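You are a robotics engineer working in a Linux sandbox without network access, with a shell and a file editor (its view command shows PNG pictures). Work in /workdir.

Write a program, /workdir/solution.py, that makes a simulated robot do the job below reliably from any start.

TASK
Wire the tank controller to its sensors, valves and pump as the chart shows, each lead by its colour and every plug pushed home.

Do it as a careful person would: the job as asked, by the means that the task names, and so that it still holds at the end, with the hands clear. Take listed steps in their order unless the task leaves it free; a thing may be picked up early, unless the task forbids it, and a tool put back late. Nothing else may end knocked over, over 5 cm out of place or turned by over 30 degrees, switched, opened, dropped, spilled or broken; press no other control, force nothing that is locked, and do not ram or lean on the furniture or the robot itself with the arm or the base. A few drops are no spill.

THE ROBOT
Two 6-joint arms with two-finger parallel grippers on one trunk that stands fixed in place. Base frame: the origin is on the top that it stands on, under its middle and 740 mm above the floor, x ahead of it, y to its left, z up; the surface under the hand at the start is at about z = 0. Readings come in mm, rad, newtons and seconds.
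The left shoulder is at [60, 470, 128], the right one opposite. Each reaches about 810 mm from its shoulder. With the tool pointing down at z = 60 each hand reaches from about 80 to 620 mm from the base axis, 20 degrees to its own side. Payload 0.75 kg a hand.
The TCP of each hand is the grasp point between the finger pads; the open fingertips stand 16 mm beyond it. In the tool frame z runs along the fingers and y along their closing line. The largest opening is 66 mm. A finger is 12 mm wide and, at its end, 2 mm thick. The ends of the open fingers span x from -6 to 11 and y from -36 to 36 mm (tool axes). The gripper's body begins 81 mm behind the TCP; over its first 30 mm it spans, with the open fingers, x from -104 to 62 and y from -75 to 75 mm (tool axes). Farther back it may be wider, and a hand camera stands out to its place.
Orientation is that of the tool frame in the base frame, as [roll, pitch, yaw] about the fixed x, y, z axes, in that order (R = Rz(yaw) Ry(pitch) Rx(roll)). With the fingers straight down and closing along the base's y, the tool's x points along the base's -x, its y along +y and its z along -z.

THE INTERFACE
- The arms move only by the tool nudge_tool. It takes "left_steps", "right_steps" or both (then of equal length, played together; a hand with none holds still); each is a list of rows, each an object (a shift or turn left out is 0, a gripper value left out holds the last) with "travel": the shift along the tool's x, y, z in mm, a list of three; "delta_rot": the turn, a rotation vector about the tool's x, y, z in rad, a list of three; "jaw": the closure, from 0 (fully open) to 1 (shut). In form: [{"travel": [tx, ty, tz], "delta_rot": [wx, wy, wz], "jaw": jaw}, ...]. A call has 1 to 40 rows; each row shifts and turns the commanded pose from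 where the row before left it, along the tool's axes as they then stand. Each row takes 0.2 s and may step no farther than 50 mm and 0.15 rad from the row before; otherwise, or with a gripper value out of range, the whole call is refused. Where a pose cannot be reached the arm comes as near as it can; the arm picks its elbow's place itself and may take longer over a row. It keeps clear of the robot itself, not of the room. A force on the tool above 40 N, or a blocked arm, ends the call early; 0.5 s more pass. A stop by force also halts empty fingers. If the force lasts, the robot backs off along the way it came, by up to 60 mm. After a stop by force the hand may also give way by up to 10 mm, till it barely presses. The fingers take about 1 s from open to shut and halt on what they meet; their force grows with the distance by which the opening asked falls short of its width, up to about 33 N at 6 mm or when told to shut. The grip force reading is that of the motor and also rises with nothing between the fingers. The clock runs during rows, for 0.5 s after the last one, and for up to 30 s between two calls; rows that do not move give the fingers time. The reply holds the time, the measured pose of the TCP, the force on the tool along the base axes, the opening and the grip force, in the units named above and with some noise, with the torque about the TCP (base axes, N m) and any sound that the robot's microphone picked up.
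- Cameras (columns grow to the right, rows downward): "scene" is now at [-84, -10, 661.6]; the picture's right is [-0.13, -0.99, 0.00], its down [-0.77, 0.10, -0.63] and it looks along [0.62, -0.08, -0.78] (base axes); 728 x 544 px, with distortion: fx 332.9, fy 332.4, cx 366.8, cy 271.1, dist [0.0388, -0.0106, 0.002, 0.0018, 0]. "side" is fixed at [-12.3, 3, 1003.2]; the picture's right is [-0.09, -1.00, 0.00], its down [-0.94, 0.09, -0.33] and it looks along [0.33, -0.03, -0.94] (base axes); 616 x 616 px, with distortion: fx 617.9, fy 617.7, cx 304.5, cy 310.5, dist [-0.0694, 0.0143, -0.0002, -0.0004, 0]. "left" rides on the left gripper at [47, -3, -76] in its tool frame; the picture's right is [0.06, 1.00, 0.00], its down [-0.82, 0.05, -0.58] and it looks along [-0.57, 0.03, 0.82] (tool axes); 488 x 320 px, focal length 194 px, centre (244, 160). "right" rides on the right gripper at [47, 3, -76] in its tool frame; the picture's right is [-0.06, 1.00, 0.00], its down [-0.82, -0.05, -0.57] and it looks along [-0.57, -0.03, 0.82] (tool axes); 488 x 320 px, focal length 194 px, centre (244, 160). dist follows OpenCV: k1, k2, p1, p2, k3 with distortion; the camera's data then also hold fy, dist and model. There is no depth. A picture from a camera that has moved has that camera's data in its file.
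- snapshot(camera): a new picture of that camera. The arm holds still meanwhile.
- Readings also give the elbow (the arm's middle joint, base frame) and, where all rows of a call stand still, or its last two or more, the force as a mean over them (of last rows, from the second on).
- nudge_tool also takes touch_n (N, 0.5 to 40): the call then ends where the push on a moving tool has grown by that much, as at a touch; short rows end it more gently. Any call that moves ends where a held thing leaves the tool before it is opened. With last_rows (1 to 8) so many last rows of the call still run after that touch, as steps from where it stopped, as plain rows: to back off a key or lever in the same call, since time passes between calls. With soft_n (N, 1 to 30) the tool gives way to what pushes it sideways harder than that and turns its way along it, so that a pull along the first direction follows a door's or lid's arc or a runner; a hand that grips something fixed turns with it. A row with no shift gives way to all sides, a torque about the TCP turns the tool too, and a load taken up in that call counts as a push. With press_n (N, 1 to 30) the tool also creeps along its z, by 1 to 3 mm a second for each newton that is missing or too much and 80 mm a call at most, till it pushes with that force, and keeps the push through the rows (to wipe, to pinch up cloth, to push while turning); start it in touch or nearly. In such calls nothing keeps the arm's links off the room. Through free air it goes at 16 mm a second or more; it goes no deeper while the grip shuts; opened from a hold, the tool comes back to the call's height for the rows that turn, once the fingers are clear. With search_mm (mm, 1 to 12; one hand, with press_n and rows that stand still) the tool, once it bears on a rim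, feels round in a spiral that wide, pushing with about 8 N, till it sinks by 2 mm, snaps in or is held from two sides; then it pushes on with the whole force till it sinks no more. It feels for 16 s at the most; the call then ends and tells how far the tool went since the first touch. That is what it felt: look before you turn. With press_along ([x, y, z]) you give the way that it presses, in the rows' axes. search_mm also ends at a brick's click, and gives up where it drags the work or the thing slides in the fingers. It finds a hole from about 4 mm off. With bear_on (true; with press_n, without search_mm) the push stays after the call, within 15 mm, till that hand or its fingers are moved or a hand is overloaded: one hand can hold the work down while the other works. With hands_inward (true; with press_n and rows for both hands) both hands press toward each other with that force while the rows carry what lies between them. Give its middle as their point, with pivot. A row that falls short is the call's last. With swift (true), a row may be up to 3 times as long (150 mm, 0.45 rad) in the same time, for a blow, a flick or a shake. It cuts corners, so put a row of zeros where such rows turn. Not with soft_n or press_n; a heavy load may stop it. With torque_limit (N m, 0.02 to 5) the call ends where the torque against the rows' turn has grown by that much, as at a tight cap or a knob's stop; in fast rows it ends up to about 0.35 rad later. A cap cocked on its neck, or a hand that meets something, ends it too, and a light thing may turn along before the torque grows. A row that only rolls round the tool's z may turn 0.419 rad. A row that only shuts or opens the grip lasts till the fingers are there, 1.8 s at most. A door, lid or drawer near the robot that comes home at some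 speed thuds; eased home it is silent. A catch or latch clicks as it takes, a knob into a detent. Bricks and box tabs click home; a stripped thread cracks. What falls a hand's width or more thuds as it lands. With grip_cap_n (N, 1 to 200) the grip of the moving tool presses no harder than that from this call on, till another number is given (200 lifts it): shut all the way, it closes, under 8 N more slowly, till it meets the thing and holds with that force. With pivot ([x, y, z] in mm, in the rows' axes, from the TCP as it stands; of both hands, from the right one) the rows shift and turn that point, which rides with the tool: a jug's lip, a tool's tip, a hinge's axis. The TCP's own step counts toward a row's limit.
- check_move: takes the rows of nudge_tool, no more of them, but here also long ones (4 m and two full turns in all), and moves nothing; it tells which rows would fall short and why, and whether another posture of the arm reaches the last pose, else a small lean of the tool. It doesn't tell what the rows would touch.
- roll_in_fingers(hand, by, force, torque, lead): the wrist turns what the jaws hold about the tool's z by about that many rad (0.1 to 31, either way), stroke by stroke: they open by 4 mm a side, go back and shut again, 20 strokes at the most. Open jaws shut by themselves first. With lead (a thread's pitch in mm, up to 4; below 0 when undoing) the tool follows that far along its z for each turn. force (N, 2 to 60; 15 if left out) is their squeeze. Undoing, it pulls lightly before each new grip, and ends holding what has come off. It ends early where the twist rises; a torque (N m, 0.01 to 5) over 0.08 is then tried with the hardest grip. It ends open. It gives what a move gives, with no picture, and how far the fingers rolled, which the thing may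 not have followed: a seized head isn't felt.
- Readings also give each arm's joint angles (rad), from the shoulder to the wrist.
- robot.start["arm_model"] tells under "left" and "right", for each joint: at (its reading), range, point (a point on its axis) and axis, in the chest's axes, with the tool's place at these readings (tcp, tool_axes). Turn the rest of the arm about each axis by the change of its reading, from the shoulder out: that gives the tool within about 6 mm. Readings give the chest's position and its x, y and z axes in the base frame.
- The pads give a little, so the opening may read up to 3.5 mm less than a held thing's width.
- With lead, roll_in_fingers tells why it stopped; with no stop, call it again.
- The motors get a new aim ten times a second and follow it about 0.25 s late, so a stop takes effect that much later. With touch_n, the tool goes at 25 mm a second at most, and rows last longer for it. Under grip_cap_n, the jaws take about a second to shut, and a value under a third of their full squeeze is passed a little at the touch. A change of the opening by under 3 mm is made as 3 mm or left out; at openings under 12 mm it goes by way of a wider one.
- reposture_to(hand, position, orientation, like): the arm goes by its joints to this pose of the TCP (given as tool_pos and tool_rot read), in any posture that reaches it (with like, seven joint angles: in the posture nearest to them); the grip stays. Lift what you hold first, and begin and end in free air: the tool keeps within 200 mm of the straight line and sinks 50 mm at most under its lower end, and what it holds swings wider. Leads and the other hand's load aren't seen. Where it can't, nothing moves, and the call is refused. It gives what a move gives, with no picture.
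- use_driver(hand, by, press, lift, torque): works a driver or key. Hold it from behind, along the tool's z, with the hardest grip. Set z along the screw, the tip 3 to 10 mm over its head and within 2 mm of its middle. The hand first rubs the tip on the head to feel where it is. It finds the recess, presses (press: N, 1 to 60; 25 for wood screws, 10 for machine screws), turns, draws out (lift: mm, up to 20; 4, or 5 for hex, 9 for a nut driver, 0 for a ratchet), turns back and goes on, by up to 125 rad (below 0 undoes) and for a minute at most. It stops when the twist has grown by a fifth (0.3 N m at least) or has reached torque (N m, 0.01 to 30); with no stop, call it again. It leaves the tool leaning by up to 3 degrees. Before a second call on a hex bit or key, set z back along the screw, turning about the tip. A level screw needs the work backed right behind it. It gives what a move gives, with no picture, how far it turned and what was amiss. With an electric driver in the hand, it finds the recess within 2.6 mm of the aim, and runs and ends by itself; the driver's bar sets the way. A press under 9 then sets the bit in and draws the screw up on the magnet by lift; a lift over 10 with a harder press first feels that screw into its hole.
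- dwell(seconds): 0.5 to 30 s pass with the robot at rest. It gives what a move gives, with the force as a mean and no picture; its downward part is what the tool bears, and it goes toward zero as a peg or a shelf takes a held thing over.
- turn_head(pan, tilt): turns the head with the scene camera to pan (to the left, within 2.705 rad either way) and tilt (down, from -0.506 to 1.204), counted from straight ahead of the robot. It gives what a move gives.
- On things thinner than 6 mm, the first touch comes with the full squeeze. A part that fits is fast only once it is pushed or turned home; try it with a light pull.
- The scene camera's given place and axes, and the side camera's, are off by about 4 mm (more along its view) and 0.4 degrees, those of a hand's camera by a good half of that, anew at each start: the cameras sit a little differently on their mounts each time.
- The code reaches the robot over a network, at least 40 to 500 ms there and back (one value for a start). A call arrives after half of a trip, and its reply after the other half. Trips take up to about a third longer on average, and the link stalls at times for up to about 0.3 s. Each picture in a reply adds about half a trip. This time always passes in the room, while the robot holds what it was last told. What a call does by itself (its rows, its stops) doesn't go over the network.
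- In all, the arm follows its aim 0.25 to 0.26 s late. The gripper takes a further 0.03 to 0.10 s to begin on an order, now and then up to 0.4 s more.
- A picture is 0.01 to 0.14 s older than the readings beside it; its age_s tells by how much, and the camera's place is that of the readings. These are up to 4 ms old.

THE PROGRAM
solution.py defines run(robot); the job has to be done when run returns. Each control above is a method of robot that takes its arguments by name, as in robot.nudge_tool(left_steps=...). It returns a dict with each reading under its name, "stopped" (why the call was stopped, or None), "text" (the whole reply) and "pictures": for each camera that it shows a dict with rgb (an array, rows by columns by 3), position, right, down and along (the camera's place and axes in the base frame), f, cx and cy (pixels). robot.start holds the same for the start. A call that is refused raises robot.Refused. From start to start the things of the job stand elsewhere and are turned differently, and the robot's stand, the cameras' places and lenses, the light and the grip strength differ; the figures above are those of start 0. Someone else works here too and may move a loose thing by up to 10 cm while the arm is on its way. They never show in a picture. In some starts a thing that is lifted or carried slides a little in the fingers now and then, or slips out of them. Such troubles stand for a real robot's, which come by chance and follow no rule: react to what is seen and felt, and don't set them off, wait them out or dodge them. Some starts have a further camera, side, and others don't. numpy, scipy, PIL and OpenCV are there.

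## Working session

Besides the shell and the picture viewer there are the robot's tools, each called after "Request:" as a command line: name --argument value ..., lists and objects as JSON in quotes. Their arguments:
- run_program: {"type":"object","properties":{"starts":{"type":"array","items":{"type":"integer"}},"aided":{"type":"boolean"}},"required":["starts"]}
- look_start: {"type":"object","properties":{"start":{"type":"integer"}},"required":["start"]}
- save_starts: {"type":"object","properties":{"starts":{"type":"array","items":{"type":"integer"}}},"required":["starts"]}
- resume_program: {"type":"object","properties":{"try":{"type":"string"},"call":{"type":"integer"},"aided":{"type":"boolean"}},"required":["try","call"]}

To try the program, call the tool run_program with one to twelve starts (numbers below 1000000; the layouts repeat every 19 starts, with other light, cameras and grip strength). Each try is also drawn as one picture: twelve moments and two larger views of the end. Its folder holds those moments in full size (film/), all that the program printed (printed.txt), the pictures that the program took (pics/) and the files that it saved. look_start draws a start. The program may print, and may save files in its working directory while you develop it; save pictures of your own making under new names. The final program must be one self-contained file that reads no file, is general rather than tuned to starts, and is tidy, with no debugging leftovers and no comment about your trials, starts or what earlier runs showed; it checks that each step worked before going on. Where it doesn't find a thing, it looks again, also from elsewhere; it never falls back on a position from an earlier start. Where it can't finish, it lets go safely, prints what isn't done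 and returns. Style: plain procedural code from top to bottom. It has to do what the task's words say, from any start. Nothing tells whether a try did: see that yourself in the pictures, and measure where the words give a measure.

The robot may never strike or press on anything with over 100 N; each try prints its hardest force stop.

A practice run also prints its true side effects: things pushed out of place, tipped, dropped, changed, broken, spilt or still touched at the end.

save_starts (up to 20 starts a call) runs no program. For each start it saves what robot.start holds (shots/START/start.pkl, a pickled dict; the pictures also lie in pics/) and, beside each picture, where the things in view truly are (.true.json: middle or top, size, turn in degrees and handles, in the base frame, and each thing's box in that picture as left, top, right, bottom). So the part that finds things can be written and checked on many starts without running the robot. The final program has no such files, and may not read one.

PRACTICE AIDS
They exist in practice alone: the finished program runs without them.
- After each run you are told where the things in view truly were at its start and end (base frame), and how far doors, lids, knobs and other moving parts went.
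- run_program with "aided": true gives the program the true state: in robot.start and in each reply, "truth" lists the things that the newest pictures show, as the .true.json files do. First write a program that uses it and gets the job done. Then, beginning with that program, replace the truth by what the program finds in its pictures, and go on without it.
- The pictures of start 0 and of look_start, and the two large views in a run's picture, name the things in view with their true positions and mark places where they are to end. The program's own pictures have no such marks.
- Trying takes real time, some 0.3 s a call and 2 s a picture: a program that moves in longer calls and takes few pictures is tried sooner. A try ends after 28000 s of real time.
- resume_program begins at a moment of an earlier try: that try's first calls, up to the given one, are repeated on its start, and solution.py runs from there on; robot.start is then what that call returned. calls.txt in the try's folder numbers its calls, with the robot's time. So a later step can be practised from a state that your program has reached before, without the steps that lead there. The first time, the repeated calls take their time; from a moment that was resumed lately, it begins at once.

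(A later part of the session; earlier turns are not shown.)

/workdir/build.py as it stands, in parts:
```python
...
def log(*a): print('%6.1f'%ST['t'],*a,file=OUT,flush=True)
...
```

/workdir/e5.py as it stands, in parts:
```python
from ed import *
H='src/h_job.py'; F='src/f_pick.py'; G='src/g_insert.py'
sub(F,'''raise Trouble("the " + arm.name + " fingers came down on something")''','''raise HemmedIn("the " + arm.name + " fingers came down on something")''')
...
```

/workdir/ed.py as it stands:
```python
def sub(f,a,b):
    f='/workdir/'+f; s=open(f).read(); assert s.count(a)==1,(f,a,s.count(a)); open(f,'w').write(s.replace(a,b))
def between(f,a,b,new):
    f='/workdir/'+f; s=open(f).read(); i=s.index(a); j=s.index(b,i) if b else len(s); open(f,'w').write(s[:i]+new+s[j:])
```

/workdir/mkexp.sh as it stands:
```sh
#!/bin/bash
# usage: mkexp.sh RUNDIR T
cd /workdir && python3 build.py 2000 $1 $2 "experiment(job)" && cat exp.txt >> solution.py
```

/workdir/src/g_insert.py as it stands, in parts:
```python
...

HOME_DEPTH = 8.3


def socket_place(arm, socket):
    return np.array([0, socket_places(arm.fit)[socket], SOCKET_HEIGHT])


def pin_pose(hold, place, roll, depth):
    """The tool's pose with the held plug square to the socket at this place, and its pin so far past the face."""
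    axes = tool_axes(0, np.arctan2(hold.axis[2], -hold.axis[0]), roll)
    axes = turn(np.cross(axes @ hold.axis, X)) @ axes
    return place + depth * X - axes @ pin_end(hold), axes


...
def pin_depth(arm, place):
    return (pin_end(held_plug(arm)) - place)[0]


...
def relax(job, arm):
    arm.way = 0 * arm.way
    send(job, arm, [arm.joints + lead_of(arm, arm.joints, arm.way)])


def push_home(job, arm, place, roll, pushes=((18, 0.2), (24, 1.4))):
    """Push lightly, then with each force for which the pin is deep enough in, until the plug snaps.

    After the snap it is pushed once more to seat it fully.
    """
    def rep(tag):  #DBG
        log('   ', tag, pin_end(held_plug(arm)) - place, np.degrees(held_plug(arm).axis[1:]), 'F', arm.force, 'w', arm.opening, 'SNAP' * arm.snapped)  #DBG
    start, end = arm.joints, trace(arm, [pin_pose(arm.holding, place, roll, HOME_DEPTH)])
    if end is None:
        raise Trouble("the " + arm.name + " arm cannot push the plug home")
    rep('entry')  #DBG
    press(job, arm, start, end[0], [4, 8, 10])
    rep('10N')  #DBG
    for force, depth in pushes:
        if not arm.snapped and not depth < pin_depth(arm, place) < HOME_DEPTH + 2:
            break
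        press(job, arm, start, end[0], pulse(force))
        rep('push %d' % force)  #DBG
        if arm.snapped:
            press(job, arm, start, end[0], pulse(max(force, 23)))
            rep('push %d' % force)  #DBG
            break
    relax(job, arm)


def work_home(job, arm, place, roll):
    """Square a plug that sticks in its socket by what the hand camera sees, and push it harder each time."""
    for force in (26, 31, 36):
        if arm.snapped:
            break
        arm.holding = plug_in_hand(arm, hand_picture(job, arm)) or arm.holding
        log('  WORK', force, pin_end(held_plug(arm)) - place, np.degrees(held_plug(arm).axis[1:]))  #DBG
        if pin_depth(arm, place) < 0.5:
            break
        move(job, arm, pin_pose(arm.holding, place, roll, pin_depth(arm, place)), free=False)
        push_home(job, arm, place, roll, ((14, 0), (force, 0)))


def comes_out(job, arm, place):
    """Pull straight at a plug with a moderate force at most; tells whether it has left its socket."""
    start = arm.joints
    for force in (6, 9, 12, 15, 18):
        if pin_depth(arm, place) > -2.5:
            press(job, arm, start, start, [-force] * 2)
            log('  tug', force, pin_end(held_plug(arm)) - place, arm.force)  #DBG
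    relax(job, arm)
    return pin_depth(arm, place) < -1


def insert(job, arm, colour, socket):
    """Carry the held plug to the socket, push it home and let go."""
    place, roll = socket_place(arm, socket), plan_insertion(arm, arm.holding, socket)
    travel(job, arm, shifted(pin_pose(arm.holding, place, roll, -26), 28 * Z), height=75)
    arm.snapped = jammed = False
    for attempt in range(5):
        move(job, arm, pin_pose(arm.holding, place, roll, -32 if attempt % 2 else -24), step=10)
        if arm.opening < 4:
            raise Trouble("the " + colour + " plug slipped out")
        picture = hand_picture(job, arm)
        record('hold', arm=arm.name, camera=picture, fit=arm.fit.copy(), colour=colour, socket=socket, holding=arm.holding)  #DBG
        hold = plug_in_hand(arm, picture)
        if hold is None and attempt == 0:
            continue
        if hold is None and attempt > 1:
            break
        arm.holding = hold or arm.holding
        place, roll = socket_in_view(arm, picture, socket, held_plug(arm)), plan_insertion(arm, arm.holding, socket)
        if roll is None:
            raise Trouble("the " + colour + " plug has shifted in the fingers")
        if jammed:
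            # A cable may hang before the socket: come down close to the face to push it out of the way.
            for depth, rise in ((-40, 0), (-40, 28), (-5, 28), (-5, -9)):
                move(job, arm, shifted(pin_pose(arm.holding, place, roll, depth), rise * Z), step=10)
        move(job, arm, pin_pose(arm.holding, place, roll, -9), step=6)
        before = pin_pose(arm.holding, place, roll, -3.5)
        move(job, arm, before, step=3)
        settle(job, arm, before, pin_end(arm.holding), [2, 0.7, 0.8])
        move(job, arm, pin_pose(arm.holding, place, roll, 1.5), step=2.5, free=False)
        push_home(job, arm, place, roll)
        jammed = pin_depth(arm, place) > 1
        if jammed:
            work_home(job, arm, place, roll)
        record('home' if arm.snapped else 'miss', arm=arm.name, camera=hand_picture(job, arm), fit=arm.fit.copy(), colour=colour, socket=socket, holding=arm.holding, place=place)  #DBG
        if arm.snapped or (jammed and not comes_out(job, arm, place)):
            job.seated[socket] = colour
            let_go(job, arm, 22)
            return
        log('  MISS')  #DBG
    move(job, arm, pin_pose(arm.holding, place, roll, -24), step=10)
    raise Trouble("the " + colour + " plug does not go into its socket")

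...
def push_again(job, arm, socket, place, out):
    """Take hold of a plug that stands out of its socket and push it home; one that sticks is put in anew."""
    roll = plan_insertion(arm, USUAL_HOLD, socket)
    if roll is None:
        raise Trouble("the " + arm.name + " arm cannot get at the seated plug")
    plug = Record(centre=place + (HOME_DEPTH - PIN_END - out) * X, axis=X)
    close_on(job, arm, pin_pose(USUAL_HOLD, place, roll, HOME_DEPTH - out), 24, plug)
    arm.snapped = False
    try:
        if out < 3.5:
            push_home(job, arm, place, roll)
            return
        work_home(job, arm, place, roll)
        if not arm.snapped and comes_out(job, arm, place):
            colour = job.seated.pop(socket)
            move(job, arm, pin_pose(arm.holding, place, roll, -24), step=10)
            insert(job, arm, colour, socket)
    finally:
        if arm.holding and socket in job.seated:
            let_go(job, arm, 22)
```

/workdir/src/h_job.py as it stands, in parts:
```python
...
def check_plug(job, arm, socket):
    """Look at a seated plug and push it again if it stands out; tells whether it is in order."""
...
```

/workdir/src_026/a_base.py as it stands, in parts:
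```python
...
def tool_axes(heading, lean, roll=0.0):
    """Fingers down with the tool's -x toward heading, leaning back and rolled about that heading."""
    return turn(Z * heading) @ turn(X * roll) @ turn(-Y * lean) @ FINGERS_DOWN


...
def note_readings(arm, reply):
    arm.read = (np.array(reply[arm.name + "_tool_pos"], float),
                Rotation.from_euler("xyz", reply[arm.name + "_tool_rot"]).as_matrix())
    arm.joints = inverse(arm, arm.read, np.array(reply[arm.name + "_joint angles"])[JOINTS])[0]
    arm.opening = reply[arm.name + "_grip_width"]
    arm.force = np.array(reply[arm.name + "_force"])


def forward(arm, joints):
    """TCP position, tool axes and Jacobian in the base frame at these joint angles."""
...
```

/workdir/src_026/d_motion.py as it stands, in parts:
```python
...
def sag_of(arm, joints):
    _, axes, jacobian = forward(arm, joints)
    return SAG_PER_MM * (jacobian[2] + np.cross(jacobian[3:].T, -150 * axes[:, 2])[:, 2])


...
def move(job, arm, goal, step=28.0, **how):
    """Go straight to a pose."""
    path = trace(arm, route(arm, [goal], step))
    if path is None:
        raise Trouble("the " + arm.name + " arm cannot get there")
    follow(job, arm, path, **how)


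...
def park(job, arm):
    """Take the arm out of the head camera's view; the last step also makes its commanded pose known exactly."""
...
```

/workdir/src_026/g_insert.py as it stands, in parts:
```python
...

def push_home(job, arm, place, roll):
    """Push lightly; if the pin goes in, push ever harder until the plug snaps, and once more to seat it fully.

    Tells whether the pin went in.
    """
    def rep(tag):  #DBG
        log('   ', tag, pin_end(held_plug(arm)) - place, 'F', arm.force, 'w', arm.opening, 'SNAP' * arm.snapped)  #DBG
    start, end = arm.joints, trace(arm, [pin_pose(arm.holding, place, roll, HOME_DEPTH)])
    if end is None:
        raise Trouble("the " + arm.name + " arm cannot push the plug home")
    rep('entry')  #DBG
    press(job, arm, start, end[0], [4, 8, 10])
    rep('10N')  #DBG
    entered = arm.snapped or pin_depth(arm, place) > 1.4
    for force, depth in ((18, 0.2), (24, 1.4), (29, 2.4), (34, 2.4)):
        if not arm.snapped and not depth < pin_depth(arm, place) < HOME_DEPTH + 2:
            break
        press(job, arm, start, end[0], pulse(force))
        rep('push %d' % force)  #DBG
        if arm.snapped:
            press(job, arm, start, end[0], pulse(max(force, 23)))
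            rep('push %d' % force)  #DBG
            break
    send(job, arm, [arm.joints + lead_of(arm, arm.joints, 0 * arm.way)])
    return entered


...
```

View /workdir/v/a.png

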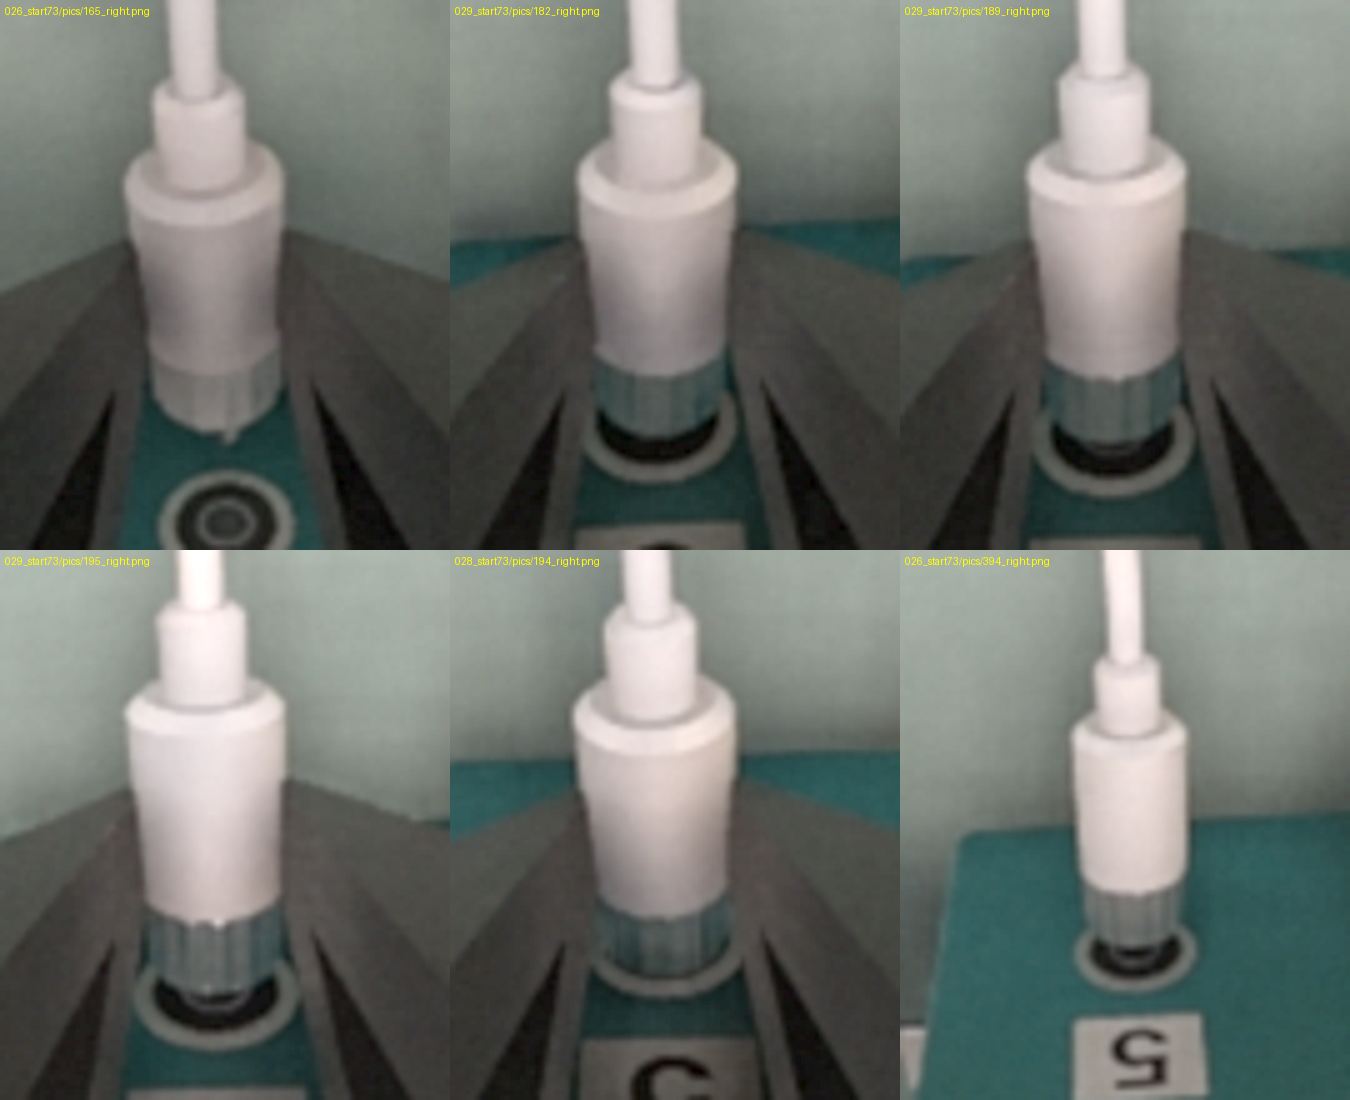

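```bash
cd /workdir && python3 - <<'E'
import glob,re,collections,numpy as np
np.set_printoptions(precision=1,suppress=True,linewidth=200)
C=collections.defaultdict(list)
num=lambda s:[float(x) for x in s.split()]
for f in sorted(glob.glob('runs/02[145]_start*/log.txt')):
    sock=None; cur=None
    for l in open(f):
        m=re.search(r'connect (\w+) (\d+)',l)
        if m: sock=(m[1],int(m[2]))
        m=re.search(r'(entry|10N|push \d+) \[([^\]]*)\] F \[([^\]]*)\]',l)
        if m and sock[0]!='check':
            v=num(m[2])+num(m[3])
            if m[1]=='entry': cur={}; C[sock[1]].append(cur)
            cur.setdefault(m[1]+('S' if 'SNAP' in l else ''),v)
for k in sorted(C):
    out=[]
    for tag in ('entry','10N','push 18'):
        a=np.array([c[tag] for c in C[k] if tag in c and c['10N' if '10N' in c else 'entry'][0]>0.2]); out.append('%s %s sd%s'%(tag[-3:],a.mean(0),a.std(0)[1:3]))
    print(k,' | '.join(out))
E
```

```text
0 try [-0.   0.1 -0.2 -5.3  5.4  0.6] sd[0.4 0.5] | 10N [  3.3   0.2  -0.1 -14.1   5.4   0.4] sd[0.4 0.5] |  18 [ 5.   0.  -0.5 -8.2  1.   2.4] sd[0.3 0.5]
1 try [-0.1 -0.1 -0.1 -5.5  4.2  0.6] sd[0.5 0.6] | 10N [  3.4   0.1  -0.1 -14.4   4.3   0.1] sd[0.4 0.6] |  18 [ 5.3 -0.1 -0.1 -8.7  1.1  1.8] sd[0.4 0.8]
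2 try [-0.1  0.1  0.  -5.1  1.7  0.7] sd[0.3 0.8] | 10N [  3.4   0.2   0.  -13.8   2.4  -0.2] sd[0.5 0.8] |  18 [ 4.8  0.1 -0.2 -7.2 -0.1  3.9] sd[0.3 0.7]
3 try [-0.4  0.3 -0.1 -5.4 -3.6  1.1] sd[0.4 0.6] | 10N [  2.9   0.1   0.  -13.6  -3.5   0.1] sd[0.5 0.7] |  18 [ 4.5  0.1 -0.4 -7.1  1.7  3.4] sd[0.5 0.7]
4 try [-1.   0.2  0.1 -6.2 -5.8  1.6] sd[0.3 0.5] | 10N [  2.1   0.1   0.1 -14.8  -5.8   1. ] sd[0.5 0.6] |  18 [ 3.4  0.2 -0.2 -8.6 -1.3  2.3] sd[0.3 0.7]
5 try [ 0.6  0.1 -0.3 -5.7  2.2  0.9] sd[0.2 0.5] | 10N [  4.2   0.2  -0.3 -15.2   2.1   0.2] sd[0.2 0.5] |  18 [ 6.7  0.1 -0.3 -5.8 -0.6 -0.4] sd[0.2 1. ]
6 try [ 0.4  0.  -0.1 -5.3  3.9  0.9] sd[0.5 0.6] | 10N [  3.9   0.2  -0.1 -13.9   3.7  -0.1] sd[0.4 0.6] |  18 [ 5.8  0.2  0.2 -6.9 -0.3 -0.5] sd[0.5 0.7]
7 try [ 0.1  0.1 -0.1 -5.3 -3.6  1.1] sd[0.3 0.7] | 10N [  3.4  -0.1  -0.1 -13.8  -3.6   0.3] sd[0.4 0.7] |  18 [ 5.   0.  -0.4 -7.8 -0.9  1.3] sd[0.3 0.6]
8 try [ 0.6  0.2 -0.2 -5.  -2.7  0.6] sd[0.2 0.6] | 10N [  4.5   0.1  -0.2 -12.6  -2.1  -1.1] sd[0.4 0.6] |  18 [ 6.6  0.   0.4 -3.4  1.7 -0.6] sd[0.3 0.5]
9 try [ 0.2  0.  -0.1 -7.3 -1.7  2.8] sd[0.3 0.5] | 10N [  3.3   0.   -0.1 -16.   -1.7   1.1] sd[0.4 0.5] |  18 [ 5.5  0.1 -0.2 -6.9  0.3  1.6] sd[0.1 0.7]
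```

```bash
cd /workdir && python3 - <<'E'
from ed import *
between('src/g_insert.py','def work_home(','def comes_out(','')
sub('src/g_insert.py','''def push_home(job, arm, place, roll, pushes=((18, 0.2), (24, 1.4))):
    """Push lightly, then with each force for which the pin is deep enough in, until the plug snaps.

    After the snap it is pushed once more to seat it fully.
    """
''','''def push_home(job, arm, place, roll, pushes=PUSHES):
    """Push lightly; if the pin goes in, push ever harder until the plug snaps, and once more to seat it fully."""
''')
sub('src/g_insert.py','''HOME_DEPTH = 8.3
''','''HOME_DEPTH = 8.3
# The force of each push, and how deep the pin has to be in for it.
PUSHES = ((18, 0.2), (24, 1.4), (29, 2.4), (34, 2.4))
''')
sub('src/g_insert.py','''        push_home(job, arm, place, roll)
        jammed = pin_depth(arm, place) > 1
        if jammed:
            work_home(job, arm, place, roll)
''','''        # Hard pushes only wedge a plug that has gone in askew, so it is first drawn out and put in anew.
        push_home(job, arm, place, roll, PUSHES if jams else PUSHES[:2])
        jammed = pin_depth(arm, place) > 1
        jams += jammed
''')
sub('src/g_insert.py','''    arm.snapped = jammed = False
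''','''    arm.snapped, jams = False, 0
''')
sub('src/g_insert.py','''        if jammed:
            # A cable''','''        if jams:
            # A cable''')
between('src/g_insert.py','''        if out < 3.5:''','''    finally:''','''        if out > 3.5 and comes_out(job, arm, place):
            colour = job.seated.pop(socket)
            move(job, arm, pin_pose(arm.holding, place, roll, -24), step=10)
            insert(job, arm, colour, socket)
        else:
            push_home(job, arm, place, roll)
''')
s=open('src/g_insert.py').read().rstrip('\n')+'\n'; open('src/g_insert.py','w').write(s)
E
cat > exp.txt <<'E'
def experiment(job):
    job.seated.update({9:'white',4:'white',8:'red',7:'green',3:'yellow',2:'red',0:'green',1:'blue',5:'blue',6:'yellow'})
    for arm in job.arms: park(job,arm)
    log('good',check_plug(job,job.arms[1],4)); park(job,job.arms[1])
E
./mkexp.sh 027_start73 182; sed -n '/^def push_again/,$p' src/g_insert.py
```

```text
1839 lines
def push_again(job, arm, socket, place, out):
    """Take hold of a plug that stands out of its socket and push it home; one that sticks is put in anew."""
    roll = plan_insertion(arm, USUAL_HOLD, socket)
    if roll is None:
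        raise Trouble("the " + arm.name + " arm cannot get at the seated plug")
    plug = Record(centre=place + (HOME_DEPTH - PIN_END - out) * X, axis=X)
    close_on(job, arm, pin_pose(USUAL_HOLD, place, roll, HOME_DEPTH - out), 24, plug)
    arm.snapped = False
    try:
        if out > 3.5 and comes_out(job, arm, place):
            colour = job.seated.pop(socket)
            move(job, arm, pin_pose(arm.holding, place, roll, -24), step=10)
            insert(job, arm, colour, socket)
        else:
            push_home(job, arm, place, roll)
    finally:
        if arm.holding and socket in job.seated:
            let_go(job, arm, 22)
```

Request:
resume_program --try "026_start73" --call 352

```text
start 73: the program ran to its end; ended at 568 s after 60 calls; force stops 0; side effects: none; picture: runs/030_start73/film.png
truly, at the start (base frame, mm): blue lead middle [148.0, 28.0, 3.0]; blue plug middle [153.0, 275.0, 7.0], turned 172.0 degrees; blue plug middle [142.0, -219.0, 7.0], turned 172.0 degrees; yellow lead middle [236.0, -32.0, 4.0]; yellow plug middle [331.0, 190.0, 7.0], turned -36.0 degrees; yellow plug middle [218.0, -272.0, 7.0], turned -175.0 degrees; green lead middle [209.0, 88.0, 3.0]; green plug middle [233.0, 334.0, 7.0], turned 173.0 degrees; green plug middle [185.0, -157.0, 7.0], turned 169.0 degrees; red lead middle [274.0, -3.0, 3.0]; red plug middle [271.0, 244.0, 7.0], turned 158.0 degrees; red plug middle [285.0, -250.0, 7.0], turned 169.0 degrees; white lead middle [293.0, 99.0, 3.0]; white plug middle [285.0, 346.0, 7.0], turned 172.0 degrees; white plug middle [297.0, -148.0, 7.0], turned 165.0 degrees; wiring chart middle [582.0, 61.0, 187.0], turned -91.0 degrees
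truly, at the end (base frame, mm): blue lead middle [245.0, 260.0, 18.0]; blue plug middle [356.0, 400.0, 40.0], turned 89.0 degrees; blue plug middle [356.0, 126.0, 40.0], turned 87.0 degrees; yellow lead middle [273.0, 107.0, 23.0]; yellow plug middle [356.0, 280.0, 40.0], turned -87.0 degrees; yellow plug middle [356.0, 34.0, 40.0], turned -91.0 degrees; green lead middle [248.0, 23.0, 17.0]; green plug middle [356.0, 172.0, 40.0], turned -7.0 degrees; green plug middle [355.0, -120.0, 40.0], turned -74.0 degrees; red lead middle [251.0, -72.0, 16.0]; red plug middle [356.0, 80.0, 40.0], turned -26.0 degrees; red plug middle [356.0, -220.0, 40.0], turned 96.0 degrees; white lead middle [252.0, -162.0, 16.0]; white plug middle [355.0, -12.0, 39.0], turned -80.0 degrees; white plug middle [355.0, -320.0, 39.0], turned 165.0 degrees; rail stops carton middle [540.0, -586.0, 23.0], turned -87.0 degrees
```

```bash
cd /workdir && cut -c1-150 $(ls -d runs/* | tail -1)/log.txt; cp final_026.py solution.py
```

```text
 498.6 connect check 4
 503.5   socket [-0.   0.4  0.2] 33 1.0
 503.5   check white 4 [-6.4  0.6  0.1] 0.78 0.55
 505.1   settle [ 1.3 -0.6  0.4]
 506.5   down [-1.1  0.4 -0.2]
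 508.9   tug 6 [ 1.8 -0.5 -0.8] [6.3 1.7 6.1]
 509.9   tug 9 [ 1.8 -0.4 -1.4] [7.8 0.9 7.5]
 510.9   tug 12 [ 1.9 -0.3 -1.4] [12.1  5.   7.9]
 511.9   tug 15 [-51.6  26.7  -7.1] [-1.4 -1.6 -0.7]
 517.2   in hand [ 1.7  1.  10.2] lean 7.7 yaw -0.6 score 0.74 0.84 tip [-25.3   0.7  13.8]
 517.2   socket [-0.2  0.6  0.1] 44 1.0
 520.1   settle [ 0.3  1.  -0.9]
 521.0   settle [-0.1 -1.3 -0.6]
 521.8   settle [ 0.7 -0.3 -0.5]
 523.0     entry [-0.9 -0.6 -0.3] [0.2 0. ] F [-6.7 -9.3  0.6] w 13.7 
 524.2     10N [ 1.8 -0.9 -0.5] [-0.1 -0.1] F [-14.8  -8.6  -0.1] w 13.7 
 526.3     push 18 [ 3.5 -0.4 -0.6] [-0.5 -0.2] F [-7.5  2.3  7.3] w 13.7 
 527.7 STOPPED stopped in row 5 (right hand): the arm was blocked; the commanded pose is now the measured one
 527.7     push 24 [ 3.6 -0.1 -0.3] [-0.2 -0.3] F [ 0.4 -1.2 -1.4] w 13.7 
 530.0   tug 6 [ 3.8  0.1 -0.2] [7.2 4.6 0.5]
 531.0   tug 9 [ 3.3  0.1 -0.1] [ 7.3 -0.1  1.4]
 532.0   tug 12 [-39.3  20.4  -4.5] [2.4 3.4 0.3]
 532.8   MISS
 534.1   in hand [ 1.7  1.  10. ] lean 3.5 yaw -0.7 score 0.80 0.96 tip [-25.4   0.7  11.7]
 534.1   socket [0.1 0.3 0. ] 45 1.0
 542.3   settle [-0.9 -0.3 -2.2]
 543.1   settle [-0.6  0.7 -1.4]
 543.9   settle [-1.1 -3.4 -2.7]
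 544.7   settle [-0.7 -1.7 -1.4]
 545.6   settle [-0.2 -0.1 -1.4]
 546.4   settle [-0.3 -0.6 -1.9]
 548.5     entry [-1.8  0.7 -0.6] [-0.5 -0.3] F [ -6.5 -10.2   1.8] w 13.7 
 549.7     10N [ 1.2 -0.1 -0.9] [-0.4 -0.3] F [-15.4  -9.    1.7] w 13.7 
 551.8     push 18 [ 3.3 -0.5 -0.6] [-0.2 -0.5] F [-7.9 -0.6  2.5] w 13.7 
 553.3 STOPPED stopped in row 5 (right hand): the arm was blocked; the commanded pose is now the measured one
 553.3     push 24 [ 3.8 -0.1 -0.5] [-0.  -0.6] F [-0.9 -2.8 -2.2] w 13.7 
 554.9    TEXT ['heard: snap']
 554.9 STOPPED stopped in row 5 (right hand): the arm was blocked; the commanded pose is now the measured one
 554.9     push 29 [ 7.9 -0.4 -0.2] [ 0.1 -0.1] F [5.4 6.2 1.4] w 13.7 SNAP
 556.5 STOPPED stopped in row 6 (right hand): the arm was blocked; the commanded pose is now the measured one
 556.5     push 29 [ 7.9 -0.5 -0.2] [ 0.3 -0.1] F [-0.1 -0.9 -0.9] w 13.7 SNAP
 559.9 connect check 4
 561.5   socket [0.2 0.4 0.2] 35 1.0
 561.5   check white 4 [-0.7 -0.3  0.1] 0.82 0.67
 561.5 good True
```

```bash
cd /workdir && python3 - <<'E'
from ed import *
sub('src/g_insert.py','def push_home(job, arm, place, roll, pushes=PUSHES):','def push_home(job, arm, place, roll):')
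sub('src/g_insert.py','for force, depth in pushes:','for force, depth in PUSHES:')
sub('src/g_insert.py','''        # Hard pushes only wedge a plug that has gone in askew, so it is first drawn out and put in anew.
        push_home(job, arm, place, roll, PUSHES if jams else PUSHES[:2])
        jammed = pin_depth(arm, place) > 1
        jams += jammed
''','''        push_home(job, arm, place, roll)
        jammed = pin_depth(arm, place) > 1
''')
sub('src/g_insert.py','''    arm.snapped, jams = False, 0
''','''    arm.snapped = jammed = False
''')
sub('src/g_insert.py','        if jams:\n','        if jammed:\n')
sub('src/g_insert.py','for force in (6, 9, 12, 15, 18):','for force in (6, 9, 12, 15, 18, 22):')
sub('src/g_insert.py','''    """Carry the held plug to the socket, push it home and let go."""''','''    """Carry the held plug to the socket, push it home and let go; if it does not snap, draw it out and try anew."""''')
E
diff <(cat src_026/*.py | grep -v '#DBG') <(cat src/*.py | grep -v '#DBG') | grep -c '^[<>]'
cat > exp.txt <<'E'
def experiment(job):
    robot=job.robot; arm=job.arms[1]
    note_readings(arm,robot.dwell(seconds=.5))
    arm.command=forward(arm,arm.joints+sag_of(arm,arm.joints))[:2]
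    arm.holding=Record(centre=np.array([2.9,1,12.5]),axis=tool_axes(0,0.253).T@X)
    place=socket_place(arm,4)+[-0.1,0.6,-0.1]
    relax(job,arm); log('depth',pin_depth(arm,place))
    if comes_out(job,arm,place):
        move(job,arm,pin_pose(arm.holding,place,0.0,-24),step=10)
        insert(job,arm,'white',4)
    park(job,arm); log(job.seated)
E
./mkexp.sh 027_start73 182
```

```text
92
1837 lines
```

Request:
resume_program --try "026_start73" --call 151

```text
start 73: the program ran to its end; ended at 255 s after 38 calls; force stops 0; side effects: none; picture: runs/031_start73/film.png
truly, at the start (base frame, mm): blue lead middle [148.0, 28.0, 3.0]; blue plug middle [153.0, 275.0, 7.0], turned 172.0 degrees; blue plug middle [142.0, -219.0, 7.0], turned 172.0 degrees; yellow lead middle [236.0, -32.0, 4.0]; yellow plug middle [331.0, 190.0, 7.0], turned -36.0 degrees; yellow plug middle [218.0, -272.0, 7.0], turned -175.0 degrees; green lead middle [209.0, 88.0, 3.0]; green plug middle [233.0, 334.0, 7.0], turned 173.0 degrees; green plug middle [185.0, -157.0, 7.0], turned 169.0 degrees; red lead middle [274.0, -3.0, 3.0]; red plug middle [271.0, 244.0, 7.0], turned 158.0 degrees; red plug middle [285.0, -250.0, 7.0], turned 169.0 degrees; white lead middle [293.0, 99.0, 3.0]; white plug middle [285.0, 346.0, 7.0], turned 172.0 degrees; white plug middle [297.0, -148.0, 7.0], turned 165.0 degrees; wiring chart middle [582.0, 61.0, 187.0], turned -91.0 degrees
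truly, at the end (base frame, mm): blue lead middle [148.0, 28.0, 3.0]; blue plug middle [153.0, 275.0, 7.0], turned 172.0 degrees; blue plug middle [142.0, -219.0, 7.0], turned 172.0 degrees; yellow lead middle [273.0, 110.0, 21.0]; yellow plug middle [356.0, 280.0, 40.0], turned -88.0 degrees; yellow plug middle [356.0, 34.0, 40.0], turned -90.0 degrees; green lead middle [186.0, 92.0, 3.0]; green plug middle [232.0, 332.0, 8.0], turned -17.0 degrees; green plug middle [186.0, -153.0, 7.0], turned -180.0 degrees; red lead middle [274.0, -3.0, 3.0]; red plug middle [270.0, 244.0, 7.0], turned -178.0 degrees; red plug middle [285.0, -250.0, 7.0], turned -179.0 degrees; white lead middle [253.0, -164.0, 15.0]; white plug middle [356.0, -12.0, 39.0], turned -85.0 degrees; white plug middle [355.0, -320.0, 39.0], turned 163.0 degrees; rail stops carton middle [540.0, -586.0, 23.0], turned -87.0 degrees
```

```bash
cd /workdir && cut -c1-150 $(ls -d runs/* | tail -1)/log.txt; cp final_026.py solution.py
```

```text
 214.1 depth 4.94926365051642
 215.1   tug 6 [5.  0.9 0.8] [7.9 4.9 6.8]
 216.1   tug 9 [5.  0.9 0.9] [8.  0.2 1.5]
 217.2   tug 12 [4.  0.9 1.5] [ 9.  -4.8  1. ]
 218.3   tug 15 [-44.6  25.4  -1.1] [1.  1.3 0.7]
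 223.5   in hand [ 5.2  1.1 13.7] lean 9.1 yaw -1.0 score 0.75 0.85 tip [-21.7   0.6  18. ]
 223.5   socket [-0.2  0.3 -0.4] 34 1.0
 226.4   settle [-1.  -1.2 -2.8]
 227.2   settle [-0.1 -1.4 -2.9]
 228.0   settle [-0.2 -0.7 -2.2]
 228.8   settle [-0.5  0.4 -1.5]
 229.6   settle [ 0.1 -0.1 -0.3]
 230.8     entry [-1.8  0.3 -1.1] [ 0.  -0.2] F [-1.3 -1.2  0.2] w 13.3 
 232.0     10N [-2.  -0.1 -1.4] [ 0.3 -0.4] F [-15.5  -8.7   1.3] w 13.3 
 232.8   MISS
 234.5   in hand [ 5.   1.  14.1] lean 8.7 yaw -0.9 score 0.78 0.87 tip [-21.9   0.6  18.2]
 234.5   socket [0.1 0.4 0.2] 43 1.0
 237.6   settle [-1.3 -0.3 -0.3]
 239.0     entry [-1.1 -0.3 -0.9] [ 0.2 -0.1] F [-5.3 -7.4 -0.2] w 13.7 
 240.2     10N [ 0.9 -0.4 -1. ] [ 0.1 -0.4] F [-14.9  -8.9   0.3] w 13.7 
 242.2     push 18 [ 3.1 -0.4 -1. ] [ 0.  -0.4] F [-8.5 -1.4  3.4] w 13.7 
 243.7    TEXT ['heard: snap']
 243.7 STOPPED stopped in row 5 (right hand): the arm was blocked; the commanded pose is now the measured one
 243.7     push 24 [ 8.1 -0.   0.1] [ 0.1 -0.2] F [ 3.3  2.8 -2.8] w 13.7 SNAP
 245.5 STOPPED stopped in row 6 (right hand): the arm was blocked; the commanded pose is now the measured one
 245.5     push 24 [ 8.2 -0.2  0.1] [-0.2 -0.2] F [-1.  -2.6 -3.3] w 13.7 SNAP
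 254.6 {6: 'yellow', 3: 'yellow', 9: 'white', 4: 'white'}
```

```bash
cd /workdir && cp -r src src_032 && python3 build.py final && cp solution.py final_032.py && python3 -c "import solution" && python3 build.py 2500
```

```text
1748 lines
1828 lines
```

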